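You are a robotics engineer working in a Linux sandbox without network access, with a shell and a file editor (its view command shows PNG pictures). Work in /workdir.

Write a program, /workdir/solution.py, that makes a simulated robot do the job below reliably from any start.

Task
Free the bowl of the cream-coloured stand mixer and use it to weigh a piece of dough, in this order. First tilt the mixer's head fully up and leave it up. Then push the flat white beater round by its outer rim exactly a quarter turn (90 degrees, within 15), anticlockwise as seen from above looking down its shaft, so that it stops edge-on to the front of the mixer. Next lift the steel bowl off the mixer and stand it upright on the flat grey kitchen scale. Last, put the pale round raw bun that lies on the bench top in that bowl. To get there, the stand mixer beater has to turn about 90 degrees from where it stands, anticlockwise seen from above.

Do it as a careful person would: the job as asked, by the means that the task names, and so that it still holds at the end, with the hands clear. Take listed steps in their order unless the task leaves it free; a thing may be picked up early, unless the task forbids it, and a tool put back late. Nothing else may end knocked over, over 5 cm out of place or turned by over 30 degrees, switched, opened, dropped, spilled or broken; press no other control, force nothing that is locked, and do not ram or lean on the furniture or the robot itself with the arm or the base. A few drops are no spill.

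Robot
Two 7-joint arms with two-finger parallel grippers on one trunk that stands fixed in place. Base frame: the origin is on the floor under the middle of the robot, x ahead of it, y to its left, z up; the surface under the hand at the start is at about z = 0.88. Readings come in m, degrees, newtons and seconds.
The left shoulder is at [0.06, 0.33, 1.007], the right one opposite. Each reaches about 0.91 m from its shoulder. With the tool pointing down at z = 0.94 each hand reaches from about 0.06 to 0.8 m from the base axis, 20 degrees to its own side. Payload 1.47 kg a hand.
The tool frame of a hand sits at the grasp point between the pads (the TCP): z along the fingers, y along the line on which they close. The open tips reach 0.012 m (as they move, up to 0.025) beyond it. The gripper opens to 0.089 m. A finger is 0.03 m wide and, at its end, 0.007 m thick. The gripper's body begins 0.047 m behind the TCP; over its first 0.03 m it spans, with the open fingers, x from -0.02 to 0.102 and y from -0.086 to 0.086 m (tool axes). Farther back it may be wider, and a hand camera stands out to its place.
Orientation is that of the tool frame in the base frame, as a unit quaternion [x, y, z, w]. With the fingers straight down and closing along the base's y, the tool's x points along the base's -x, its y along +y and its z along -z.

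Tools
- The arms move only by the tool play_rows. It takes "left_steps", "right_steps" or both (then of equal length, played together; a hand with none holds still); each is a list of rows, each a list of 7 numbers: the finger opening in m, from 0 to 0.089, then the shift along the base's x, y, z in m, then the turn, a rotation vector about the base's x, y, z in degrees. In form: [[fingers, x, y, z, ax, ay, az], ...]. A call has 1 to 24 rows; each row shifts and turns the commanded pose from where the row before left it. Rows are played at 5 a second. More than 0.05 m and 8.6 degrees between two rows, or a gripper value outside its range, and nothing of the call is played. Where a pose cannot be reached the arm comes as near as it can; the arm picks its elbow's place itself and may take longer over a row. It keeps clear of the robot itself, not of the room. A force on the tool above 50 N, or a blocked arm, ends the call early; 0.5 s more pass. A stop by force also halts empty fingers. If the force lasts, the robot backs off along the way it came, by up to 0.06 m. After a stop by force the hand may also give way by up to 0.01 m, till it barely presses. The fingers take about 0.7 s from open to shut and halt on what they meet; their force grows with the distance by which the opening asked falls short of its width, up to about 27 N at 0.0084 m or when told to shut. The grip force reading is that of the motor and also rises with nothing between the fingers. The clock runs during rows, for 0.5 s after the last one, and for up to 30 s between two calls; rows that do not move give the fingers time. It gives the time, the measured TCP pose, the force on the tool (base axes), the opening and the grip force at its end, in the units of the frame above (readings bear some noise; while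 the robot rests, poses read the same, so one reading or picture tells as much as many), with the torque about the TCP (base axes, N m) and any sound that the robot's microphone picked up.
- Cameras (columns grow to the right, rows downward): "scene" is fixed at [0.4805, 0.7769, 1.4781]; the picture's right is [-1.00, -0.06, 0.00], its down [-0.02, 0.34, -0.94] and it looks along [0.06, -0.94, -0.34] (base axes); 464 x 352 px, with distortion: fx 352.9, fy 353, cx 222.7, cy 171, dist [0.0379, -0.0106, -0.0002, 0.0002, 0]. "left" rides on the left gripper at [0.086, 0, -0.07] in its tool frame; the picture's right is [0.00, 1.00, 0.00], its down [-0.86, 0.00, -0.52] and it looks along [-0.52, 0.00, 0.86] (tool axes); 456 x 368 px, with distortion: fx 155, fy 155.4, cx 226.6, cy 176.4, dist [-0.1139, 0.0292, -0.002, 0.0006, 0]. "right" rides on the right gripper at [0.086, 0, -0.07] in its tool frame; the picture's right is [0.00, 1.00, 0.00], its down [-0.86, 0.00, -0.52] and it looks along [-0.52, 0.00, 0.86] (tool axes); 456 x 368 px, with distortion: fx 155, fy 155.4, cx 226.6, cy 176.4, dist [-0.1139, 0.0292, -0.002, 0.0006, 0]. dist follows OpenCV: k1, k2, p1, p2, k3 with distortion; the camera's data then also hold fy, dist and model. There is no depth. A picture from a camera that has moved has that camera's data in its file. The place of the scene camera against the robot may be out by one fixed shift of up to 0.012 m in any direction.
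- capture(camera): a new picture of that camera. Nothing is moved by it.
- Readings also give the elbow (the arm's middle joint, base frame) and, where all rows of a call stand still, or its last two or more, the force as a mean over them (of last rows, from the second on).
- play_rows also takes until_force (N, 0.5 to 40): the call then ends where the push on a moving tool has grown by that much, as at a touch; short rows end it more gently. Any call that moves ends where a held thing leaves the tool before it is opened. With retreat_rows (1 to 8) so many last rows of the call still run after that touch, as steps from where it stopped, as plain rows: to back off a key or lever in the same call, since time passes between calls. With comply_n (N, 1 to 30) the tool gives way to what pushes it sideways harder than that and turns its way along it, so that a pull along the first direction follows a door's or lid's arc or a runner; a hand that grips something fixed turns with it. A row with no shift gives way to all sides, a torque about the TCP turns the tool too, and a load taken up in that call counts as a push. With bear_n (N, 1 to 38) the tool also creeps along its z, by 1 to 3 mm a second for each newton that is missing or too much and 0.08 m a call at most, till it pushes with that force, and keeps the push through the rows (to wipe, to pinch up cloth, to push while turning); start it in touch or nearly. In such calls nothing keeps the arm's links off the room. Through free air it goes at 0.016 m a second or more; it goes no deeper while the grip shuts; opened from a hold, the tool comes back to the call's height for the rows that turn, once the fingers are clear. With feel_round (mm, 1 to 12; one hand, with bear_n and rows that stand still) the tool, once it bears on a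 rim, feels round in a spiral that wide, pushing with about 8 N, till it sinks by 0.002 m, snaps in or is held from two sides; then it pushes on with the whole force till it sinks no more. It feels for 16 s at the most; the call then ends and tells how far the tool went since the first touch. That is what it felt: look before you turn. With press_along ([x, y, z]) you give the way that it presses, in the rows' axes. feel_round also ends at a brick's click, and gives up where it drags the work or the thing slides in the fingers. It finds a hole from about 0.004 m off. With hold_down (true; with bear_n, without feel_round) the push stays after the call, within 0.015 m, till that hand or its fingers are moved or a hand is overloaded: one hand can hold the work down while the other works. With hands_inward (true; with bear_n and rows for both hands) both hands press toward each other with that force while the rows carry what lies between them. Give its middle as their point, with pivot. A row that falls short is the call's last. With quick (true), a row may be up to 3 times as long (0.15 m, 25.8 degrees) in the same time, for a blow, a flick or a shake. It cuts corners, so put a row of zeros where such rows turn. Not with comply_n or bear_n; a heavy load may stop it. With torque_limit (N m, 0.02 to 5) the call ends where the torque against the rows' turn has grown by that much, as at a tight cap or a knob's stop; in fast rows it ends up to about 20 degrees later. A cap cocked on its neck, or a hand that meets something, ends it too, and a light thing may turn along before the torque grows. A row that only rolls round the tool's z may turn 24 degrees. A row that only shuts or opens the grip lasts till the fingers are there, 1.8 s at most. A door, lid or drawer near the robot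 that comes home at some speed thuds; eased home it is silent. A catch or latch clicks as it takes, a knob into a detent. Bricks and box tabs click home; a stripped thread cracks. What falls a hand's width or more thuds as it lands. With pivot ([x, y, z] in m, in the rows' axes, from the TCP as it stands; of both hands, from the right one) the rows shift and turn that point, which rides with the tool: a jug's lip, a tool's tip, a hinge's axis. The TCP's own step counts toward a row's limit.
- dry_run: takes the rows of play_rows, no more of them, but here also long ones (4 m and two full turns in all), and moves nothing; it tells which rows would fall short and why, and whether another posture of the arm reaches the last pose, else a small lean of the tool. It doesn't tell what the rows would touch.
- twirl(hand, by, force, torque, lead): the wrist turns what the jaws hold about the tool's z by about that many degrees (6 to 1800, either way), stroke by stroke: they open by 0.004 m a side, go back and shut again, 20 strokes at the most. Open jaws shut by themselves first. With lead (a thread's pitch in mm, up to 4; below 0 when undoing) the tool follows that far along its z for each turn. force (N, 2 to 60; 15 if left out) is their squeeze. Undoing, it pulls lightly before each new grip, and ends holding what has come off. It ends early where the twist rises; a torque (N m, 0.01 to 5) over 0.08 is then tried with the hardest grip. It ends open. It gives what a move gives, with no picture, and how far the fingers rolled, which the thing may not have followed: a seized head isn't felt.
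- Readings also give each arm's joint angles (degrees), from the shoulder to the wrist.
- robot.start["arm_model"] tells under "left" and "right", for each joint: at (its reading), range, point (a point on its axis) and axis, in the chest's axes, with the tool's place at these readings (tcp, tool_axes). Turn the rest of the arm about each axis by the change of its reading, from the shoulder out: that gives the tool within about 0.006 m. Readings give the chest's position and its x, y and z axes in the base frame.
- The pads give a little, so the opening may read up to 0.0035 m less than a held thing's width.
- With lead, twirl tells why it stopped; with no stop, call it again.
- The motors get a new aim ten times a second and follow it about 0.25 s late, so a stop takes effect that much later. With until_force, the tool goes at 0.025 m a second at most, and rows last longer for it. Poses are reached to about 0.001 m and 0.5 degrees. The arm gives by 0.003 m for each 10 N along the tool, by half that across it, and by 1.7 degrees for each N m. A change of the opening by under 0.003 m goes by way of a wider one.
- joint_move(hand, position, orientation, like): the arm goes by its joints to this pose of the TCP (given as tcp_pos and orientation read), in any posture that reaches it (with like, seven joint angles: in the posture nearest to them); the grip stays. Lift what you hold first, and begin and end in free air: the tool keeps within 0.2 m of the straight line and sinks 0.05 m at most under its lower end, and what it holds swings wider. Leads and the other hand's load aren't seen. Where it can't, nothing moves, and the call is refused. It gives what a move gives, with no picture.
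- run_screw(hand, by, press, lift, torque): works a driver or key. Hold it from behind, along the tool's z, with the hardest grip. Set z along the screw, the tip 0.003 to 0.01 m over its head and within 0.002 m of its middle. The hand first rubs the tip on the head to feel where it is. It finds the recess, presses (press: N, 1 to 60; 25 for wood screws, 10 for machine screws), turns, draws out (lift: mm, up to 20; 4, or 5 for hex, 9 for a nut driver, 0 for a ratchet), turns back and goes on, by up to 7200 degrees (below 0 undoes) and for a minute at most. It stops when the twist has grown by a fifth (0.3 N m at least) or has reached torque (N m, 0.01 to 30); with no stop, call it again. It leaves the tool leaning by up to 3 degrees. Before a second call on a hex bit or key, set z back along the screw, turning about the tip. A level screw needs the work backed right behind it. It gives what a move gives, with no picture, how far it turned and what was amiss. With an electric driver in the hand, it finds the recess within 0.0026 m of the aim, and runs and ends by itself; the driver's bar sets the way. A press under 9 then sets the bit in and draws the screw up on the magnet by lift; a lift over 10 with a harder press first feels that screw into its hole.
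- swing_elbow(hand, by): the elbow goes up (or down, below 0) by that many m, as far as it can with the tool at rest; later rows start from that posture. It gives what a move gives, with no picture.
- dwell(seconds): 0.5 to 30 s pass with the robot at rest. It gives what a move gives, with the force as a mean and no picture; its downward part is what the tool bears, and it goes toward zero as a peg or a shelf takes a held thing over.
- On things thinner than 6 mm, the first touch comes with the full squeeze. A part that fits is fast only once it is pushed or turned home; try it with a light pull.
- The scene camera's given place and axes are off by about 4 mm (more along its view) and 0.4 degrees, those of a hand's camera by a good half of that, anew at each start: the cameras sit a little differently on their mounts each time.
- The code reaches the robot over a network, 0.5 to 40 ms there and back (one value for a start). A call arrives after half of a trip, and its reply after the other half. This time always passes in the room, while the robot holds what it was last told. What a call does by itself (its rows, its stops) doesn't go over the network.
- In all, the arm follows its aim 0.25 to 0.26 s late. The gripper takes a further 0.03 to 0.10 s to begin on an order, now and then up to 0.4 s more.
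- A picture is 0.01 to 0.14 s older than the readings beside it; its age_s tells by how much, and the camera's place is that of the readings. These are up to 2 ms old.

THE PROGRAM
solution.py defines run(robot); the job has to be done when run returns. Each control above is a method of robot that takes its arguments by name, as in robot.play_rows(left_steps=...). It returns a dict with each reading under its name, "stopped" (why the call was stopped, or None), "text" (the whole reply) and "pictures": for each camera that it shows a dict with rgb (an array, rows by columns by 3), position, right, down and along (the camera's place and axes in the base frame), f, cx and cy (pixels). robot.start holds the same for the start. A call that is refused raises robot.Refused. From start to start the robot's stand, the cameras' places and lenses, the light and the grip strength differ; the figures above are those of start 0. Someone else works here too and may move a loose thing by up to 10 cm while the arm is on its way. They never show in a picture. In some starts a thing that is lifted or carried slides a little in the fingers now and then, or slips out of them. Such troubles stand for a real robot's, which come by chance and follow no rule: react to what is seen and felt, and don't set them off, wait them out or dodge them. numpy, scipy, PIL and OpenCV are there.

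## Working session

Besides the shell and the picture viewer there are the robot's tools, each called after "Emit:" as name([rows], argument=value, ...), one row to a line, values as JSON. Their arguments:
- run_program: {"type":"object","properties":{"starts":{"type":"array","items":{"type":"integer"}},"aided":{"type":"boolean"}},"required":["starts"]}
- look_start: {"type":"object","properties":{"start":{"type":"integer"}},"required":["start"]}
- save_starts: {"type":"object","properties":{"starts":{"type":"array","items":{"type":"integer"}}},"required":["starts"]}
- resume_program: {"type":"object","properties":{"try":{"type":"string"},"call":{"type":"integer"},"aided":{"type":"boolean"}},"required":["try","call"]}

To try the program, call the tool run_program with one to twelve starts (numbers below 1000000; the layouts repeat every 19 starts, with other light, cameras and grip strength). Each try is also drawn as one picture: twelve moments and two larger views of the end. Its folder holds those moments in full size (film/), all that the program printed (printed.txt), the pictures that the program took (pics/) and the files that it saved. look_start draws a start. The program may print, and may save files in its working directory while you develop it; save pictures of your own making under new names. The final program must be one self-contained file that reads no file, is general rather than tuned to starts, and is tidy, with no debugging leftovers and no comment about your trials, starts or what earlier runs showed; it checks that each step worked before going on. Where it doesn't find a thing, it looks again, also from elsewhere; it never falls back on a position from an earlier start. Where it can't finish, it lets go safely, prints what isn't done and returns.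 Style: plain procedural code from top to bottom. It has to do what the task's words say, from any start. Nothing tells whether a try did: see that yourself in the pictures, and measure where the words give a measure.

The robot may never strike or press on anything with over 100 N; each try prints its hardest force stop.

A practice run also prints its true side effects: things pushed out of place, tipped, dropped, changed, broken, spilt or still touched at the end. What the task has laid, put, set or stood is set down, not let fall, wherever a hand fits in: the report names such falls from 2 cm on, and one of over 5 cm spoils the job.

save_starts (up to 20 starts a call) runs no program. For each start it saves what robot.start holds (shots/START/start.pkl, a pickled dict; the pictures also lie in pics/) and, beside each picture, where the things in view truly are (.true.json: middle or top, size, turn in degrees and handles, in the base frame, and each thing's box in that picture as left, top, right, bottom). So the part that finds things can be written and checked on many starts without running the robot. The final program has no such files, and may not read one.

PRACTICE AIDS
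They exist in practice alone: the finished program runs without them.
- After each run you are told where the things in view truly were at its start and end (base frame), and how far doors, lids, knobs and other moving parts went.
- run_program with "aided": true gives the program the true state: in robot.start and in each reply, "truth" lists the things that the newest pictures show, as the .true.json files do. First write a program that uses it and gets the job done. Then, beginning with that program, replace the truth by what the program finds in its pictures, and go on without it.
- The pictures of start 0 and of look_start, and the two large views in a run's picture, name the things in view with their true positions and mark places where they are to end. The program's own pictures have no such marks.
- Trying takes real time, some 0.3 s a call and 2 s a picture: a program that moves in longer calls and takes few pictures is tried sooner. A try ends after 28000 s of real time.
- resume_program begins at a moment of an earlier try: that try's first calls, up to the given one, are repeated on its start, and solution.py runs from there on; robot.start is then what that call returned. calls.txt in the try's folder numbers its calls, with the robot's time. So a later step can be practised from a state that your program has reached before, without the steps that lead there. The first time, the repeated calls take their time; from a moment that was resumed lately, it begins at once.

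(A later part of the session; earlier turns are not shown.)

```bash
cd /workdir; ls; ls dev; wc -l dev/final.py; cat dev/final.py
```

```text
dev
m.png
m2.png
m_left.png
m_right.png
m_scene.png
pics
runs
shots
solution.py
start0
summ.py
a1.py
a2.py
a3.py
bsim.py
cam.py
dm.py
e1.py
e2.py
e3.py
e4.py
e5.py
e6.py
e7.py
e8.py
e_b.py
e_h.py
e_h2.py
e_s.py
e_w.py
e_y.py
e_y2.py
ev.py
ev2.py
final.py
ikl.py
kin.py
lib.py
mk.sh
mk2.sh
mont.py
t1.py
t2.py
t3.py
t4.py
t5.py
t6.py
t7.py
t8.py
t9.py
trace.py
v1.py
v2.py
v3.py
vis.py
705 dev/final.py
"""Tilt the mixer's head up, turn its beater, stand its bowl on the scale and put the bun in it.

Things are found by fitting small wire models to the pictures of the hand cameras.
Lengths are in metres, angles in degrees and forces in newtons, all in the base frame.
"""
import itertools

import cv2
import numpy as np
from scipy.spatial.transform import Rotation

X, Y, Z = np.eye(3)
OPEN = 0.089
CAMERA_ON_TOOL = np.array([0.086, 0, -0.07])
ROUGH_BENCH_HEIGHT = 0.88

# The mixer, measured from the seat of its bowl with the head down: x runs backward, y to the left.
SEAT_HEIGHT = 0.04
HINGE = np.array([0.205, 0, 0.192])
HANDLE = np.array([-0.096, 0, 0.248])
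BEATER_TOP = np.array([0, 0, 0.148])
BASE_MIDDLE, BASE_HALF_SIZE = np.array([0.07, 0, 0]), np.array([0.18, 0.11])
FULL_TILT = 50
HANDLE_RADIUS, BEATER_RADIUS = 0.0055, 0.0045

BOWL_RADIUS, BOWL_HEIGHT, BOWL_FLOOR, FOOT_RADIUS, BOWL_WEIGHT = 0.1, 0.151, 0.006, 0.05, 5.9
SCALE_HALF_SIZE, SCALE_HEIGHT, PAN_OFFSET = np.array([0.109, 0.084]), 0.018, 0.018
BUN_RADIUS, BUN_HALF_HEIGHT, BUN_GRIP = 0.036, 0.0245, 0.054

readings = {}
carried = {}


# ---------------------------------------------------------------- geometry

def unit(vectors):
    return vectors / (np.linalg.norm(vectors, axis=-1, keepdims=True) + 1e-12)


def turn(axis, degrees):
    """Rotation matrix about an axis; an array of angles gives an array of matrices."""
    return Rotation.from_rotvec(np.multiply.outer(np.radians(degrees), axis)).as_matrix()


def tool_axes(yaw, pitch, roll=0):
    """Pitch 0 points the fingers ahead and 90 down. Roll -90 puts the camera on their right."""
    return turn(Z, yaw) @ turn(Y, 90 + pitch) @ turn(Z, roll)


def level_distance(a, b):
    return np.linalg.norm((a - b)[..., :2], axis=-1)


def mixer_axes(mixer, tilt=0):
    return turn(Z, mixer['yaw']) @ turn(Y, tilt)


def on_mixer(mixer, point, tilt=0):
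    """Where a point of the mixer is; a point of its head swings about the hinge with the tilt."""
    return mixer['seat'] + mixer_axes(mixer) @ HINGE + mixer_axes(mixer, tilt) @ (point - HINGE)


def bench_height(mixer):
    return mixer['seat'][2] - SEAT_HEIGHT


def pan_middle(scale):
    return scale['top'] + turn(Z, scale['yaw']) @ X * PAN_OFFSET


def ground_under(foot, mixer, scale):
    """Height of the surface that would bear the bowl's foot there, or None across an edge."""
    for top, yaw, half_size in ((on_mixer(mixer, BASE_MIDDLE), mixer['yaw'], BASE_HALF_SIZE),
                                (scale['top'], scale['yaw'], SCALE_HALF_SIZE)):
        corner_radius = 0.03
        beyond = np.abs((foot - top) @ turn(Z, yaw))[:2] - half_size + corner_radius
        outside = np.linalg.norm(np.maximum(beyond, 0)) - corner_radius
        if outside < -0.025:
            return top[2]
        if outside < FOOT_RADIUS + 0.005:
            return None
    return bench_height(mixer)


# ---------------------------------------------------------------- motion

def note(reply):
    readings.update(reply)
    return reply


def pose(hand):
    return np.array(readings[hand + '_tcp_pos']), Rotation.from_quat(readings[hand + '_orientation']).as_matrix()


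def opening(hand):
    return readings[hand + '_opening']


def mean_force(robot, hand):
    return np.array(note(robot.dwell(seconds=0.5))[hand + '_ft_force'])


def rows_through(start, poses, grip, step):
    rows = []
    for (position, axes), (next_position, next_axes) in itertools.pairwise([start, *poses]):
        shift = next_position - position
        spin = Rotation.from_matrix(next_axes @ axes.T).as_rotvec(degrees=True)
        count = int(max(np.linalg.norm(shift) / step, np.linalg.norm(spin) / 8)) + 1
        rows += [[grip, *(shift / count).tolist(), *(spin / count).tolist()]] * count
    return rows


def move(robot, hand, poses, grip, step=0.04, touch=None, start=None):
    """Lead the hand through (position, axes) poses. False if a touch or a lost load ended the move."""
    rows = rows_through(start or pose(hand), poses, grip, step) + [[grip, 0, 0, 0, 0, 0, 0]]
    options = {'until_force': touch} if touch else {}
    for first in range(0, len(rows), 24):
        reply = note(robot.play_rows(**{hand + '_steps': rows[first:first + 24]}, **options))
        if 'out of reach' in reply['text']:
            raise RuntimeError(f'the {hand} hand cannot reach where it has to go')
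        if reply['stopped']:
            if not touch and 'left the tool' not in reply['stopped']:
                raise RuntimeError(f'the {hand} hand met something on its way')
            return False
    return True


def shift(robot, hand, by, grip, **options):
    position, axes = pose(hand)
    return move(robot, hand, [(position + by, axes)], grip, **options)


def in_reach(robot, hand, poses):
    rows = rows_through(pose(hand), poses, OPEN, 0.05)
    return len(rows) <= 24 and 'fall short' not in robot.dry_run(**{hand + '_steps': rows})['text']


def set_fingers(robot, hand, grip):
    note(robot.play_rows(**{hand + '_steps': [[grip, 0, 0, 0, 0, 0, 0]] * 4}))


def ready_left_arm(robot):
    """Take the posture from which the left arm reaches both the head and the bowl."""
    note(robot.joint_move(hand='left', position=[0.46, 0.25, 1.22], like=[95, -50, -45, 110, -55, 90, -125],
                          orientation=Rotation.from_matrix(tool_axes(0, 65)).as_quat().tolist()))


# ---------------------------------------------------------------- pictures

def project(view, points):
    seen = (points - view['position']) @ np.array([view['right'], view['down'], view['along']]).T
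    depth = np.maximum(seen[..., 2], 1e-3)
    x, y = seen[..., 0] / depth, seen[..., 1] / depth
    r2 = np.minimum(x * x + y * y, 5)
    k1, k2, p1, p2, k3 = view['dist']
    radial = 1 + r2 * (k1 + r2 * (k2 + r2 * k3))
    column = view['f'] * (x * radial + 2 * p1 * x * y + p2 * (r2 + 2 * x * x)) + view['cx']
    row = view['fy'] * (y * radial + p1 * (r2 + 2 * y * y) + 2 * p2 * x * y) + view['cy']
    return np.where(seen[..., 2] > 0.02, column, -99).astype(np.float32), row.astype(np.float32)


def look(robot, hand):
    """A hand camera's data with its picture in log colour, blank where the gripper is in the way."""
    view = dict(note(robot.capture(camera=hand))['pictures'][hand])
    position, axes = pose(hand)
    hidden = np.zeros(view['rgb'].shape[:2], np.uint8)
    hidden[int(view['cy'] + 0.66 * view['f']):] = 1
    for side in (-1, 1):
        finger = np.array([(x, side * (opening(hand) / 2 + y), z) for x in (-0.017, 0.017)
                           for y, z in ((-0.002, 0.025), (0.012, 0.025), (0.04, -0.047), (-0.002, -0.047))])
        corners = np.stack(project(view, position + finger @ axes.T), -1).astype(np.int32)
        cv2.fillConvexPoly(hidden, cv2.convexHull(corners), 1)
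    view['image'] = np.log(cv2.GaussianBlur(view['rgb'].astype(np.float32), (0, 0), 0.7) + 12)
    view['image'][hidden > 0] = np.nan
    return view


def look_from(robot, hand, camera, axes, grip=OPEN):
    move(robot, hand, [(camera - axes @ CAMERA_ON_TOOL, axes)], grip)
    return look(robot, hand)


def colour(view, points):
    return cv2.remap(view['image'], *project(view, points), cv2.INTER_LINEAR, borderValue=(np.nan,) * 3)


# ---------------------------------------------------------------- wire models

def wire(spacing, *lines):
    """Evenly spaced points, with their tangents, along polylines."""
    points, tangents = [], []
    for line in lines:
        for a, b in itertools.pairwise(np.array(line, float)):
            count = max(1, round(np.linalg.norm(b - a) / spacing))
            points += [a + (b - a) * (i + 0.5) / count for i in range(count)]
            tangents += [unit(b - a)] * count
    return np.array(points), np.array(tangents)


def box_outline(x, y, half_x, half_y, bevel):
    a, b = half_x - bevel, half_y - bevel
    half = [(half_x, -b), (half_x, b), (a, half_y), (-a, half_y)]
    return [(x + i, y + j, 0) for i, j in half + [(-i, -j) for i, j in half] + half[:1]]


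def placed(model, origins, rotations):
    points, tangents = model
    return origins[:, None] + points @ rotations.swapaxes(-1, -2), tangents @ rotations.swapaxes(-1, -2)


CIRCLE = turn(Z, np.arange(0, 360, 6)) @ X
RIM_MODEL = BOWL_RADIUS * CIRCLE, np.cross(Z, CIRCLE)
HANDLE_MODEL = wire(0.004, *[[(0.026, side * 0.033, 0), (0.008, side * 0.033, 0), (0, side * 0.025, 0), (0, 0, 0)]
                             for side in (-1, 1)])
BEATER_MODEL = wire(0.008, [(0, 0, -0.025), (0, 0, -0.118)],
                    *[[(0, side * r, -depth) for r, depth in ((0, 0.018), (0.045, 0.022), (0.054, 0.036),
                                                              (0.05, 0.086), (0.045, 0.093), (0, 0.124))]
                      for side in (-1, 1)])
SCALE_MODEL = wire(0.016, box_outline(0, 0, *SCALE_HALF_SIZE, 0.012))
PANEL_MODEL = wire(0.01, box_outline(-0.086, 0, 0.012, 0.03, 0.002), box_outline(-0.086, -0.055, 0.009, 0.009, 0.005))


def tube_score(views, points, tangents, radius, sign):
    """How well the wires run along tubes brighter (sign 1) or darker (-1) than both their sides."""
    scores = []
    for view in views:
        across = radius * unit(np.cross(tangents, points - view['position']))
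        a, b, c, d = (sign * colour(view, points + k * across).mean(-1) for k in (-1.6, -0.45, 0.45, 1.6))
        scores.append(np.nan_to_num(np.tanh(b + c - 2 * np.maximum(a, d))).mean(-1))
    return np.mean(scores, 0)


def edge_score(views, points, tangents, rough):
    """How well the wires run along edges: colour changes across them and not along them."""
    scores = []
    for view in views:
        sight = points - view['position']
        reach = (3 if rough else 1.2) * (sight @ view['along'])[..., None] / view['f']
        across = unit(np.cross(tangents, sight))
        change, ripple = (((colour(view, points + reach * way) - colour(view, points - reach * way)) ** 2).mean(-1)
                          for way in (across, np.cross(unit(sight), across)))
        scores.append(np.nan_to_num((change - ripple) / (change + ripple + 0.015)).mean(-1))
    return np.mean(scores, 0)


def bun_score(view, middles, rough):
    """How much brighter than its surroundings the outline of a bun at each middle is filled."""
    squash = np.array([1, 1, BUN_HALF_HEIGHT / BUN_RADIUS])
    sight = (middles - view['position']) / squash
    first = unit(np.cross(sight, view['down']))[:, None]
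    second = np.cross(unit(sight)[:, None], first)
    widening = 1 / np.sqrt(1 - np.minimum(BUN_RADIUS ** 2 / (sight ** 2).sum(-1), 0.5))[:, None, None]
    outline = (CIRCLE[::2, :1] * first + CIRCLE[::2, 1:2] * second) * squash * BUN_RADIUS * widening
    margin = 0.3 if rough else 0.1
    core, inner, outer = (colour(view, middles[:, None] + k * outline).mean(-1) for k in (0.4, 1 - margin, 1 + margin))
    return np.nan_to_num(np.tanh(2 * (np.minimum(core, inner) - outer))).mean(-1)


def search(score, middle, spread, step):
    """Best (score, parameters) within middle +- spread: a rough grid, then its peaks refined."""
    step = np.array(step, float)
    counts = np.floor(np.array(spread) / step + 1e-6)
    grid = middle + step * np.stack(np.meshgrid(*[np.arange(-n, n + 1) for n in counts]), -1).reshape(-1, len(step))
    rough = np.concatenate([score(grid[i:i + 2000], True) for i in range(0, len(grid), 2000)])
    neighbours = step * np.array(list(itertools.product(*[(0, -1, 1) if s else (0,) for s in spread])))
    peaks = []
    for _ in range(5):
        best = grid[rough.argmax()]
        rough[(np.abs(grid - best) < 2.5 * step).all(1)] = -np.inf
        size = 0.5
        while size > 0.03:
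            values = score(best + size * neighbours, False)
            best = best + size * neighbours[values.argmax()]
            if values.max() <= values[0] + 1e-6:
                size /= 2
        peaks.append((values.max(), best))
    return max(peaks, key=lambda peak: peak[0])


def fit_mixer(views, middle, spread):
    """Fit x, y and z of the bowl's seat, the mixer's yaw, its head's tilt and its beater's angle."""
    def score(guess, rough):
        mixer, tilt = {'seat': guess[:, :3], 'yaw': guess[:, 3]}, guess[:, 4]
        head = mixer_axes(mixer, tilt)
        total = tube_score(views, *placed(HANDLE_MODEL, on_mixer(mixer, HANDLE, tilt), head), HANDLE_RADIUS, -1)
        total += edge_score(views, *placed(RIM_MODEL, mixer['seat'] + BOWL_HEIGHT * Z, mixer_axes(mixer)), rough)
        if not tilt.any():
            return total / 2
        beater = placed(BEATER_MODEL, on_mixer(mixer, BEATER_TOP, tilt), head @ turn(Z, guess[:, 5]))
        return (total + 2 * tube_score(views, *beater, BEATER_RADIUS, 1)) / 4
    return search(score, middle, spread, (0.008, 0.008, 0.005, 4, 1.25, 10))


def fit_rim(views, middle, spread, lean):
    """Fit x, y and z of the middle of the bowl's rim, and its lean about x and y."""
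    def score(guess, rough):
        return edge_score(views, *placed(RIM_MODEL, guess[:, :3], turn(X, guess[:, 3]) @ turn(Y, guess[:, 4])), rough)
    return search(score, [*middle, 0, 0], (*spread, lean, lean), (0.01, 0.01, 0.01, 10, 10))


def fit_scale(views, middle, spread):
    """Fit x, y, z and yaw of the scale's top, by its outline and by its display and button."""
    def score(guess, rough):
        parts = (placed(model, guess[:, :3], turn(Z, guess[:, 3])) for model in (SCALE_MODEL, PANEL_MODEL))
        return sum(edge_score(views, *part, rough) for part in parts) / 2
    return search(score, middle, spread, (0.01, 0.01, 0.01, 8))


def fit_bun(view, middle, spread):
    return search(lambda guess, rough: bun_score(view, guess, rough), middle, spread, (0.008, 0.008, 0.008))


# ---------------------------------------------------------------- the head

def find_mixer(robot):
    """Survey the bench for the black handle on the mixer's head, then measure it from close by."""
    survey = [look_from(robot, 'left', np.array([0.35, 0.22, 1.24]), tool_axes(0, 45))]
    for camera in ((0.41, 0.12, 1.28), (0.39, 0.2, 1.22), (0.43, 0.07, 1.33)):
        survey.append(look_from(robot, 'left', np.array(camera), tool_axes(12, 15, -90)))
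        score, found = fit_handle(survey[-2:], (0.7, 0.16, ROUGH_BENCH_HEIGHT + HINGE_HEIGHT + HANDLE[2], 0),
                                  (0.18, 0.24, 0.02, 0))
        if score < 0.3:
            continue
        views = [look_from(robot, 'left', found[:3] + offset, tool_axes(12, pitch, -90), 0.06)
                 for offset, pitch in (((-0.18, -0.04, 0.08), 15), ((-0.18, -0.05, -0.04), 5), ((-0.15, -0.12, 0.02), 5))]
< truncated lines 385-435 >
... handle_grasp(mixer, mixer['tilt'])
        move(robot, 'left', [(position - 0.06 * axes[:, 2], axes)], 0.04)
        held = move(robot, 'left', [(position, axes)], 0.04, step=0.02, touch=6)
        if held:
            set_fingers(robot, 'left', 0)
            held = 0.007 < opening('left') < 0.017
        at_stop = held and swing_head(robot, mixer)
        set_fingers(robot, 'left', 0.025)
        shift(robot, 'left', -0.06 * pose('left')[1][:, 2], 0.025, step=0.02)
        if not held and mixer['tilt'] < 3:
            mixer = find_mixer(robot)
            continue
        measure_head(robot, mixer)
        if at_stop and mixer['tilt'] > FULL_TILT - 3:
            return mixer
    raise RuntimeError('the head would not go up and stay there')


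# ---------------------------------------------------------------- the beater

def rim_push(mixer, angle, sense):
    """Pose of the shut fingers behind the beater's outer rim, for a turn in that sense (1 or -1)."""
    cos, sin = np.cos(np.radians(angle)), np.sin(np.radians(angle))
    rim = on_mixer(mixer, BEATER_TOP + (-0.05 * sin, 0.05 * cos, -0.088), mixer['tilt'])
    behind = mixer_axes(mixer) @ (0, 0.012 + 0.0075 * max(sin, 0), -0.026 * cos)
    axes = tool_axes(mixer['yaw'] + 4, 0, -90)
    return rim + sense * behind - 0.01 * axes[:, 2], axes


def turn_beater(robot, mixer):
    goal = 90 + mixer['beater'] / 2
    for _ in range(4):
        sense = np.sign(goal - mixer['beater'])
        angles = np.arange(mixer['beater'] - 12 * sense, goal, 4 * sense).tolist()[:-1] + [goal - sense]
        path = [rim_push(mixer, angle, sense) for angle in angles]
        position, axes = path[0]
        move(robot, 'left', [(position - 0.07 * axes[:, 2], axes)], 0)
        if move(robot, 'left', path[:1], 0, step=0.015, touch=5):
            move(robot, 'left', path[1:], 0, step=0.01, touch=8)
            shift(robot, 'left', 0.015 * sense * mixer_axes(mixer) @ Y, 0, step=0.01)
        shift(robot, 'left', -0.09 * axes[:, 2], 0, step=0.02)
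        measure_head(robot, mixer)
        if mixer['tilt'] < FULL_TILT - 3:
            raise RuntimeError('the head has come down again')
        if abs(mixer['beater'] - goal) < 7:
            break
    if abs(mixer['beater'] - goal) > 13:
        raise RuntimeError('the beater would not stop edge-on')
    move(robot, 'left', [(np.array([0.46, 0.27, 1.26]), tool_axes(10, 10, -90))], 0.04)
    ready_left_arm(robot)


# ---------------------------------------------------------------- the bowl

def find_scale(robot, mixer, last=None):
    """Find the scale with the right camera, near where it was last seen or anywhere in front."""
    height = bench_height(mixer) + SCALE_HEIGHT
    middle = np.array([*last['top'], last['yaw']] if last else [0.48, 0, height, 0])
    spread = (0.12, 0.12, 0, 24) if last else (0.18, 0.25, 0, 40)
    for offset in ((-0.11, -0.24, 0.32), (-0.17, -0.2, 0.34), (-0.05, -0.3, 0.3)):
        view = look_from(robot, 'right', middle[:3] + offset, tool_axes(0, 90))
        score, found = fit_scale([view], middle, spread)
        if score > 0.4:
            return {'top': found[:3], 'yaw': found[3]}
    raise RuntimeError('the scale was not found')


def find_bowl(robot, near):
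    """Return the middle of the bowl's rim and its lean about x and y."""
    views = []
    for spread, lean, offsets in (((0.12, 0.12, 0.02), 0.1, ((-0.23, 0.03, 0.16), (-0.19, 0.1, 0.12))),
                                  ((0.08, 0.08, 0.04), 30, ((-0.21, 0.13, 0.17),)),
                                  ((0.22, 0.22, 0.04), 0.1, ((-0.27, 0.08, 0.22),))):
        for offset in offsets:
            camera = np.maximum(near + offset, (0.3, 0.06, 0))
            views.append(look_from(robot, 'left', camera, tool_axes(0, 65), 0.04))
        score, found = fit_rim(views[-2:], near, spread, lean)
        if score > 0.5:
            return found[:3], found[3:]
    raise RuntimeError('the bowl was not found')


def grasp_bowl(robot, rim, lean):
    """Pinch the left side of the rim. True if the wall is between the pads."""
    position = rim + turn(X, lean[0]) @ turn(Y, lean[1]) @ (0, BOWL_RADIUS - 0.004, -0.025)
    axes = tool_axes(0, 65)
    move(robot, 'left', [(position + (-0.015, 0, 0.06), axes)], 0.04)
    if not move(robot, 'left', [(position, axes)], 0.04, step=0.015, touch=4):
        return False
    set_fingers(robot, 'left', 0)
    return 0.004 < opening('left') < 0.014


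def load(robot):
    return -mean_force(robot, 'left')[2]


def take_weight(robot):
    """Rise until the bowl hangs free, and a little more. False if the fingers do not bear it."""
    for _ in range(8):
        if not shift(robot, 'left', 0.006 * Z, 0, step=0.004) or opening('left') < 0.003:
            break
        if load(robot) > BOWL_WEIGHT - 0.8:
            return shift(robot, 'left', 0.008 * Z, 0, step=0.005)
    return False


def next_foot_place(foot, mixer, scale):
    """The bowl goes forward off the mixer's base, then to the scale's height, then over its pan."""
    pan, forward = pan_middle(scale), -mixer_axes(mixer) @ X
    past_base = (foot - on_mixer(mixer, BASE_MIDDLE)) @ forward - BASE_HALF_SIZE[0] - FOOT_RADIUS
    if foot[2] > pan[2] + 0.01 and past_base < 0.008:
        return foot + (0.012 - past_base) * forward
    if abs(foot[2] - pan[2]) > 0.005:
        return np.array([foot[0], foot[1], pan[2]])
    return pan


def carry_bowl(robot, foot, mixer, scale):
    """Carry the bowl low toward the pan. After a slip, stop at the first place where it can stand."""
    if not take_weight(robot):
        return scale
    hold = pose('left')[0] - foot
    slipped = False
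    for _ in range(20):
        if level_distance(foot, pan_middle(scale)) < 0.16:
            scale = find_scale(robot, mixer, scale)
        way = next_foot_place(foot, mixer, scale) - foot
        length = np.linalg.norm(way)
        if length < 0.004:
            break
        free = shift(robot, 'left', unit(way) * min(length, 0.025 if slipped else 0.09), 0, step=0.012, touch=3.5)
        free = free and load(robot) > BOWL_WEIGHT - 1.2
        foot = pose('left')[0] - hold
        slipped = slipped or not free
        if slipped and ground_under(foot, mixer, scale) is not None:
            break
        if not free:
            if not take_weight(robot):
                break
            hold = pose('left')[0] - foot
    return scale


def set_bowl_down(robot):
    """Lower the hand until the bowl stands by itself, open the fingers and rise clear of the rim."""
    for _ in range(8):
        weight = load(robot)
        if weight < 0.5 or opening('left') < 0.003:
            break
        shift(robot, 'left', -0.04 * Z, 0, step=0.002, touch=weight + 2)
    set_fingers(robot, 'left', 0.04)
    carried.pop('left', None)
    shift(robot, 'left', np.array([-0.02, 0, 0.07]), 0.04, step=0.02)


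def move_bowl(robot, mixer):
    """Stand the bowl on the scale and return the middle of its rim there."""
    rim, scale = on_mixer(mixer, BOWL_SEAT) + BOWL_HEIGHT * Z, None
    for _ in range(7):
        scale = find_scale(robot, mixer, scale)
        rim, lean = find_bowl(robot, rim)
        foot = rim - BOWL_HEIGHT * Z
        if level_distance(foot, pan_middle(scale)) < 0.022 and np.abs(lean).max() < 6:
            move(robot, 'left', [(np.array([0.35, 0.33, 1.23]), tool_axes(0, 65))], 0.04)
            return rim
        foot[2] = ground_under(foot, mixer, scale) or foot[2]
        if grasp_bowl(robot, rim, lean):
            carried['left'] = 'bowl'
            scale = carry_bowl(robot, foot, mixer, scale)
            set_bowl_down(robot)
            rim = pose('left')[0] + (0.02, -BOWL_RADIUS, -0.045)
        else:
            set_fingers(robot, 'left', 0.04)
            shift(robot, 'left', np.array([-0.02, 0, 0.06]), 0.04, step=0.02)
    raise RuntimeError('the bowl could not be brought to stand on the scale')


# ---------------------------------------------------------------- the bun

def bun_place_in(rim):
    return rim + (BOWL_FLOOR + BUN_HALF_HEIGHT - BOWL_HEIGHT) * Z


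def look_into_bowl(robot, rim, grip):
    """Return the middle of the rim as seen from above, and the bun's middle if it lies inside."""
    for offset in ((-0.07, -0.04, 0.19), (-0.1, -0.09, 0.22), (-0.12, 0, 0.22)):
        view = look_from(robot, 'right', rim + offset, tool_axes(-10, 90), grip)
        score, found = fit_rim([view], rim, (0.12, 0.12, 0), 0)
        if score > 0.4:
            score, bun = fit_bun(view, bun_place_in(found[:3]), (0.024, 0.024, 0))
            return found[:3], bun if score > 0.3 else None
    raise RuntimeError('the bowl was not found on the scale')


def find_bun(robot, bench):
    for x, y in ((0.35, -0.24), (0.45, -0.36), (0.45, -0.12), (0.38, 0.04)):
        view = look_from(robot, 'right', np.array([x, y, bench + 0.35]), tool_axes(0, 90))
        score, bun = fit_bun(view, (0.53, y, bench + BUN_HALF_HEIGHT), (0.24, 0.3, 0))
        if score > 0.75:
            return bun
    raise RuntimeError('the bun was not found')


def bun_grasp_axes(robot, bun, rim, refused):
    """The upright grasp that keeps the hand farthest from the bowl, turned away from refused ones."""
    footprint = np.array([(x, y, 0) for x, half_y in ((-0.045, 0), (-0.02, 0.08), (0.02, 0.08), (0.102, 0.03))
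                          for y in (-half_y, half_y)])
    choices = [tool_axes(yaw, 90) for yaw in range(-120, 76, 15)]
    choices.sort(key=lambda axes: -min(level_distance(bun + footprint @ axes.T, rim).min(), 0.18) - 0.001 * axes[1, 1])
    above = np.array([bun[0], bun[1], rim[2] + 0.06])
    for axes in choices:
        if all(abs(axes[:, 1] @ other[:, 1]) < 0.9 for other in refused):
            if in_reach(robot, 'right', [(above, axes), (bun, axes)]):
                return axes
    raise RuntimeError('the bun lies where the hand cannot get round it')


def holds_bun(robot):
    """The pale bun fills the dark gap between the pads, down to the fingers' roots."""
    view = look(robot, 'right')
    position, axes = pose('right')
    gap = np.array([[(0.015, y, z) for y in (-0.012, 0, 0.012) for z in (0.005, 0.015, 0.025)]])
    pads = np.array([[(0.015, side * (opening('right') / 2 + 0.005), z) for side in (-1, 1) for z in (-0.02, -0.01, 0)]])
    grey = view['rgb'].mean(-1).astype(np.float32)
    between, beside = (cv2.remap(grey, *project(view, position + points @ axes.T), cv2.INTER_LINEAR) for points in (gap, pads))
    return np.median(between) > max(2.5 * np.median(beside), 0.6 * np.percentile(grey, 90))


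def pick_bun(robot, bench, rim):
    """Take the bun from the bench and lift it above the rim. True if it is in the fingers there."""
    refused = []
    for _ in range(5):
        bun = find_bun(robot, bench)
        axes = bun_grasp_axes(robot, bun, rim, refused)
        above = np.array([bun[0], bun[1], rim[2] + 0.06])
        move(robot, 'right', [(above, axes)], OPEN)
        for height in (0.08, 0.045):
            met = not move(robot, 'right', [(bun + height * Z, axes)], OPEN, step=0.02, touch=4)
            score, seen = fit_bun(look(robot, 'right'), bun, (0.12, 0.12, 0))
            moved = score < 0.6 or level_distance(seen, bun) > 0.015
            if met or moved:
                break
            bun = seen
        if not (met or moved):
            met = not move(robot, 'right', [(bun + 0.003 * Z, axes)], OPEN, step=0.015, touch=4)
        if met:
            refused.append(axes)
        elif not moved:
            set_fingers(robot, 'right', BUN_GRIP)
            if shift(robot, 'right', 0.03 * Z, BUN_GRIP, step=0.015) and holds_bun(robot):
                carried['right'] = 'bun'
                if move(robot, 'right', [(above, axes)], BUN_GRIP, step=0.025) and holds_bun(robot):
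                    return
                carried.pop('right')
        shift(robot, 'right', (above[2] - pose('right')[0][2]) * Z, OPEN, step=0.025)
    raise RuntimeError('the bun could not be picked up')


def lay_bun(robot, rim):
    """Lower the bun to the bowl's floor and let go. The hand leans so that its camera clears the wall."""
    upright, leaning = tool_axes(-35, 95), tool_axes(-35, 105)
    floor = bun_place_in(rim) - 0.003 * unit(leaning[:, 0] * (1, 1, 0))
    above, inside = (np.array([floor[0], floor[1], rim[2] + height]) for height in (0.06, -0.03))
    if move(robot, 'right', [(above, upright)], BUN_GRIP, step=0.025):
        move(robot, 'right', [(inside, leaning), (floor + 0.003 * Z, leaning)], BUN_GRIP, step=0.01, touch=3)
    if holds_bun(robot) and pose('right')[0][2] > floor[2] + 0.03:
        move(robot, 'right', [(above, upright)], BUN_GRIP, step=0.015)
        return
    set_fingers(robot, 'right', 0.077)
    carried.pop('right')
    way_out = [(inside, leaning)] if pose('right')[0][2] < inside[2] else []
    move(robot, 'right', way_out + [(above, upright)], 0.077, step=0.015)


def move_bun(robot, mixer, rim):
    for _ in range(4):
        if 'right' not in carried:
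            pick_bun(robot, bench_height(mixer), rim)
        rim, _ = look_into_bowl(robot, rim, BUN_GRIP)
        if holds_bun(robot):
            lay_bun(robot, rim)
        else:
            carried.pop('right')
        if 'right' not in carried:
            rim, bun = look_into_bowl(robot, rim, OPEN)
            if bun is not None:
                move(robot, 'right', [(np.array([0.36, -0.3, 1.22]), tool_axes(0, 90))], OPEN)
                return
    raise RuntimeError('the bun could not be laid in the bowl')


# ---------------------------------------------------------------- the job

def let_go(robot):
    """Set down whatever is carried, open the fingers and draw both hands back."""
    if 'left' in carried:
        set_bowl_down(robot)
    if 'right' in carried:
        shift(robot, 'right', (ROUGH_BENCH_HEIGHT + BUN_HALF_HEIGHT + 0.005 - pose('right')[0][2]) * Z, BUN_GRIP, touch=3)
    for hand in ('left', 'right'):
        position, axes = pose(hand)
        grip = min(opening(hand) + 0.022, OPEN)
        set_fingers(robot, hand, grip)
        back = [(position - 0.06 * axes[:, 2], axes)]
        if in_reach(robot, hand, back):
            move(robot, hand, back, grip, touch=5)


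def run(robot):
    note(robot.start)
    carried.clear()
    to_do = ["tilt the mixer's head up", 'turn the beater', 'stand the bowl on the scale', 'put the bun in the bowl']
    try:
        ready_left_arm(robot)
        mixer = raise_head(robot)
        to_do.pop(0)
        turn_beater(robot, mixer)
        to_do.pop(0)
        rim = move_bowl(robot, mixer)
        to_do.pop(0)
        move_bun(robot, mixer, rim)
        print('Done: the head is up, the beater is edge-on, and the bun lies in the bowl on the scale.')
    except (RuntimeError, robot.Refused) as trouble:
        print(f'Stopped: {trouble}. Not done: {"; ".join(to_do)}.')
        try:
            let_go(robot)
        except (RuntimeError, robot.Refused) as trouble:
            print(f'The hands could not be drawn fully clear: {trouble}.')
```

```bash
cd /workdir; cat dev/trace.py; cat dev/mk2.sh; cat dev/ev2.py; cat dev/e_y2.py; ls runs
```

```text
# ======== development tracing (not part of the final program)
import sys, time, pickle, traceback
np.set_printoptions(precision=4, suppress=True, linewidth=200)
def log(*a):
    with open('log.txt', 'a') as f: print(*a, file=f)
TRUTH = {}
VIEWS = []
_note = note
def note(reply):
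    _note(reply)
    for t in reply.get('truth') or []:
        if 'centre' in t:
            old = TRUTH.get(t['name'])
            if old and t['name'] not in ('mixer bowl', 'raw bun', 'stand mixer head', 'stand mixer beater') and np.linalg.norm(np.subtract(old['centre'], t['centre'])) > .003:
                log('   MOVED', t['name'], old['centre'], t['centre'], t.get('yaw'))
            TRUTH[t['name']] = t
    return reply
def state():
    g = lambda n, *k: [TRUTH.get(n, {}).get(x) for x in k]
    return '' if not TRUTH else f"| {g('stand mixer head','now')[0]} {g('stand mixer beater','now')[0]} {g('mixer bowl','centre','tilt','yaw')} {g('raw bun','centre')[0]}"
def caller():
    f = sys._getframe(2)
    while f.f_code.co_name in ('shift', 'look_from', 'load', 'w', '<listcomp>'): f = f.f_back
    return f.f_code.co_name
def wrap_move(f):
    def w(robot, hand, *a, **k):
        try: r = f(robot, hand, *a, **k)
        except Exception:
            log('  EXC', readings['text'][-400:]); raise
        finally:
            log(' ', caller(), f.__name__, hand[0], 't', readings['time'], pose(hand)[0].round(3), 'F', readings[hand + '_ft_force'], 'op', opening(hand), readings[hand + '_gripper_force'],
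                np.round(readings[hand + '_joint angles']).astype(int).tolist(), 'STOP ' + readings['stopped'][:70] if readings['stopped'] else '', state())
        return r
    return w
def wrap(f):
    def w(*a, **k):
        t = time.process_time(); r = f(*a, **k)
        log('*', caller(), f.__name__, '%.1fs' % (time.process_time() - t), np.round(r, 2) if isinstance(r, (float, np.ndarray)) else (round(float(r[0]), 2), r[1]) if f.__name__.startswith('fit') else r)
        return r
    return w
move, set_fingers = wrap_move(move), wrap_move(set_fingers)
for n in 'fit_handle fit_head fit_rim fit_scale fit_bun holds_bun mean_force swing_head take_weight grasp_bowl in_reach'.split(): globals()[n] = wrap(globals()[n])
_look = look
def look(robot, hand):
    v = _look(robot, hand)
    VIEWS.append(('%02d_%s' % (len(VIEWS), caller()), {k: x for k, x in v.items() if k != 'image'}, readings.get('truth'), (pose(hand), opening(hand))))
    log('  look', VIEWS[-1][0])
    return v
_run = run
def run(robot):
    try: _run(robot)
    finally: pickle.dump(VIEWS, open('data.pk', 'wb'))
#!/bin/sh
cd /workdir/dev; cat final.py "$@" > /workdir/solution.py
import pickle,glob,time,sys
import final
from final import *
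from PIL import Image
np.set_printoptions(precision=4,suppress=True,linewidth=180)
class Fake:
    def __init__(s,d):s.d=d
    def capture(s,camera):
        (p,R),o=s.d[3];return {'pictures':{camera:s.d[1]},camera+'_tcp_pos':p,camera+'_orientation':Rotation.from_matrix(R).as_quat(),camera+'_opening':o}
def views(run):
    out=[]
    for d in pickle.load(open(run+'/data.pk','rb')):
        v=look(Fake(d),'left');v['name']=d[0];v['truth']=d[2];v['hand']=d[3];out.append(v)
    return out
def off(run):
    return np.array([[0,0,0],[.05,0,0],[0,.05,0]][int(run.split('start')[1])%19%3])
def T(v,name):
    t=[t for t in v['truth'] or [] if t['name']==name and 'centre' in t]
    return t[0] if t else None
def draw(v,pts=(),sc=1):
    im=v['rgb'].copy()
    im=cv2.resize(im,None,fx=sc,fy=sc,interpolation=cv2.INTER_CUBIC)
    for P in pts:
        u,w=project(v,np.asarray(P).reshape(-1,3))
        for a,b in zip(u,w):cv2.circle(im,(int((a+.5)*sc),int((b+.5)*sc)),1,(0,255,0),-1)
    cv2.putText(im,v['name'],(3,12),0,.45,(0,255,0))
    return im
def save(ims,nc):
    ims=list(ims)+[np.zeros_like(ims[0])]*(-len(ims)%nc)
    Image.fromarray(np.vstack([np.hstack(ims[i:i+nc]) for i in range(0,len(ims),nc)])).save('/workdir/m.png')
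if __name__=='__main__':
    vs=views(sys.argv[1]);sel=[int(x) for x in sys.argv[2].split(',')] if len(sys.argv)>2 else range(len(vs))
    save([draw(vs[i]) for i in sel],4)
from ev2 import *
import ev
sets=[]
for r in sorted(glob.glob('/workdir/runs/018_*')):
    v=views(r);sets.append((r,v[:2],v[2:5],v[5:7],v[7:9],[0,T(v[7],'stand mixer beater')['now']]))
for r in ev.RUNS[:8]:
    g=lambda *ns:[ev.V(r,n) for n in ns]
    sets.append((r,g('m0','m1'),g('h0','h1','h2'),g('b1','b2'),g('b4','b5'),[0,ev.T(r,'b5','stand mixer beater')['now']]))
for r,sv,cl,up1,up2,tr in sets:
    o=np.array([.75,.14,.92])+off(r);t=time.time()
    s0,p=fit_mixer(sv,(.78,.16,.92,0,0,0),(.18,.24,.015,0,0,0))
    line=f'{r[-8:]} {s0:.2f} {((p[:3]-o)*1000).round().astype(int)} {time.time()-t:.1f}s'
    s,p=fit_mixer(cl,p,(.024,.024,.01,20,0,0))
    line+=f' | {s:.2f} {((p[:3]-o)*1000).round().astype(int)} {p[3]:.1f}'
    true_b=on_mixer({'seat':o,'yaw':0},BEATER_TOP-.088*Z,50)
    for vs,a in zip((up1,up2),tr):
        t=time.time()
        s,q=fit_mixer(vs,(*p[:4],25,45),(.008,.008,0,1,26,90))
        b=on_mixer({'seat':q[:3],'yaw':q[3]},BEATER_TOP-.088*Z,q[4])
        line+=f' | {s:.2f} {((b-true_b)*1000).round().astype(int)} y{q[3]:.1f} t{q[4]:.1f} b{(q[5]-a+90)%180-90:.1f} {time.time()-t:.1f}s'
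    print(line)
002_start0
003_start1
004_start1
005_start1
006_start1
007_start1
008_start1
009_start0
009_start8
010_start1
010_start8
011_start0
011_start8
012_start1
012_start8
013_start0
013_start10
013_start11
013_start12
013_start13
013_start2
013_start3
013_start4
013_start5
013_start6
013_start7
013_start9
014_start9
015_start9
016_start9
017_start9
018_start0
018_start1
018_start2
```

```bash
cd /workdir; sed -n 290,375p dev/final.py; cat dev/ikl.py; cat dev/kin.py
```

```text
        beater = placed(BEATER_MODEL, on_mixer(mixer, BEATER_TOP, tilt), head @ turn(Z, guess[:, 5]))
        return (total + 2 * tube_score(views, *beater, BEATER_RADIUS, 1)) / 4
    return search(score, middle, spread, (0.008, 0.008, 0.005, 4, 1.25, 10))


def fit_rim(views, middle, spread, lean):
    """Fit x, y and z of the middle of the bowl's rim, and its lean about x and y."""
    def score(guess, rough):
        return edge_score(views, *placed(RIM_MODEL, guess[:, :3], turn(X, guess[:, 3]) @ turn(Y, guess[:, 4])), rough)
    return search(score, [*middle, 0, 0], (*spread, lean, lean), (0.01, 0.01, 0.01, 10, 10))


def fit_scale(views, middle, spread):
    """Fit x, y, z and yaw of the scale's top, by its outline and by its display and button."""
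    def score(guess, rough):
        parts = (placed(model, guess[:, :3], turn(Z, guess[:, 3])) for model in (SCALE_MODEL, PANEL_MODEL))
        return sum(edge_score(views, *part, rough) for part in parts) / 2
    return search(score, middle, spread, (0.01, 0.01, 0.01, 8))


def fit_bun(view, middle, spread):
    return search(lambda guess, rough: bun_score(view, guess, rough), middle, spread, (0.008, 0.008, 0.008))


# ---------------------------------------------------------------- the head

def find_mixer(robot):
    """Survey the bench for the black handle on the mixer's head, then measure it from close by."""
    survey = [look_from(robot, 'left', np.array([0.35, 0.22, 1.24]), tool_axes(0, 45))]
    for camera in ((0.41, 0.12, 1.28), (0.39, 0.2, 1.22), (0.43, 0.07, 1.33)):
        survey.append(look_from(robot, 'left', np.array(camera), tool_axes(12, 15, -90)))
        score, found = fit_handle(survey[-2:], (0.7, 0.16, ROUGH_BENCH_HEIGHT + HINGE_HEIGHT + HANDLE[2], 0),
                                  (0.18, 0.24, 0.02, 0))
        if score < 0.3:
            continue
        views = [look_from(robot, 'left', found[:3] + offset, tool_axes(12, pitch, -90), 0.06)
                 for offset, pitch in (((-0.18, -0.04, 0.08), 15), ((-0.18, -0.05, -0.04), 5), ((-0.15, -0.12, 0.02), 5))]
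        score, found = fit_handle(views, found, (0.032, 0.016, 0.01, 24))
        if score > 0.45:
            return {'hinge': found[:3] - turn(Z, found[3]) @ HANDLE, 'yaw': found[3], 'tilt': 0}
    raise RuntimeError('the mixer was not found')


def measure_head(robot, mixer):
    """Update the mixer's place, the tilt of its head and the angle of its beater."""
    views = []
    for spread, offsets in ((0.016, ((-0.2, -0.09, -0.02), (-0.2, -0.06, 0.06))),
                            (0.04, ((-0.24, -0.11, 0.04), (-0.22, -0.04, 0.11)))):
        beater = on_mixer(mixer, BEATER_TOP - 0.07 * Z, FULL_TILT)
        views += [look_from(robot, 'left', beater + mixer_axes(mixer) @ offset, tool_axes(mixer['yaw'] + 10, 10, -90), 0.06)
                  for offset in offsets]
        score, found = fit_head(views, mixer, spread)
        if score > 0.25:
            mixer.update(hinge=found[:3], tilt=found[3], beater=(found[4] + 45) % 180 - 45)
            return
    raise RuntimeError("the mixer's head could not be made out")


def handle_grasp(mixer, tilt, slack=0):
    """The round handle rolls between the pads, so the hand need not turn with the head."""
    axes = mixer_axes(mixer, -0.36 * tilt) @ tool_axes(12, 5, -90)
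    return on_mixer(mixer, HANDLE, tilt) - 0.013 * axes[:, 2] + slack, axes


def swing_head(robot, mixer):
    """Lead the held handle up its arc, giving way to forces across it. True once the stop is felt."""
    tilt, slack = mixer['tilt'], np.zeros(3)
    aim = handle_grasp(mixer, tilt)
    while tilt < FULL_TILT + 4 and opening('left') > 0.006:
        force = mean_force(robot, 'left')
        way = unit(mixer_axes(mixer, tilt) @ np.cross(Y, HANDLE))
        near_top = tilt >= FULL_TILT - 3
        if force @ way < (-9 if near_top else -14):
            move(robot, 'left', [handle_grasp(mixer, tilt - 0.2, slack)], 0, start=aim)
            return near_top
        slack = slack + 0.00015 * (force - (force @ way) * way)
        tilts = [tilt + 0.4] if near_top else np.linspace(tilt, min(tilt + 8, FULL_TILT - 3), 5)[1:]
        arc = [handle_grasp(mixer, t, slack) for t in tilts]
        if not move(robot, 'left', arc, 0, start=aim):
            break
        tilt, aim = tilts[-1], arc[-1]
    return False


def raise_head(robot):
    mixer = find_mixer(robot)
from scipy.optimize import least_squares
def fk(m,q):
    R=np.eye(3);t=np.zeros(3)
    for p,a,d in zip(np.array(m['point']),m['axis'],np.array(q)-m['at']):
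        r=rot(a,d);t=R@(p-r@p)+t;R=R@r
    return R@m['tcp']+t+ST['chest position'],R@np.array(m['tool_axes']).T
def ik(m,p,R,q0):
    def f(q):
        a,b=fk(m,q);return np.r_[a-p,0.2*Rot.from_matrix(b@R.T).as_rotvec(),1e-4*np.radians(q-q0)]
    return least_squares(f,q0,max_nfev=60).x
import numpy as np, pickle
from scipy.spatial.transform import Rotation as Rot
from scipy.optimize import least_squares
S=pickle.load(open('/workdir/shots/0/start.pkl','rb'))
M=S['arm_model']; CH=np.array(S['chest position'])
def rot(a,t):
    a=np.asarray(a,float);a=a/np.linalg.norm(a);K=np.array([[0,-a[2],a[1]],[a[2],0,-a[0]],[-a[1],a[0],0]])
    return np.eye(3)+np.sin(t)*K+(1-np.cos(t))*K@K
def fk(h,q,pts=False):
    m=M[h];R=np.eye(3);t=np.zeros(3);P=[]
    for i in range(7):
        p=np.array(m['point'][i]);P.append(R@p+t+CH)
        r=rot(m['axis'][i],np.radians(q[i]-m['at'][i]))
        t=R@(p-r@p)+t;R=R@r
    out=(R@np.array(m['tcp'])+t+CH,R@np.array(m['tool_axes']).T)
    return out+(P,) if pts else out
def ik(h,p,R,q0,w=1e-4):
    rg=np.array(M[h]['range']);q0=np.clip(q0,rg[:,0]+2.01,rg[:,1]-2.01)
    def f(q):
        a,b=fk(h,q);return np.r_[a-p,0.2*Rot.from_matrix(b@R.T).as_rotvec(),w*np.radians(q-q0)]
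    s=least_squares(f,q0,bounds=(rg[:,0]+2,rg[:,1]-2),max_nfev=80)
    return s.x,np.linalg.norm(s.fun[:3]),np.degrees(np.linalg.norm(s.fun[3:6])/0.2)
def ori(yaw,pitch,roll):
    # fingers point along yaw, pitch down; roll 0: camera below, 180: camera above
    z=np.array([np.cos(np.radians(pitch))*np.cos(np.radians(yaw)),np.cos(np.radians(pitch))*np.sin(np.radians(yaw)),-np.sin(np.radians(pitch))])
    y=np.array([-np.sin(np.radians(yaw)),np.cos(np.radians(yaw)),0]);x=np.cross(y,z)
    return np.c_[x,y,z]@rot([0,0,1],np.radians(roll))
```

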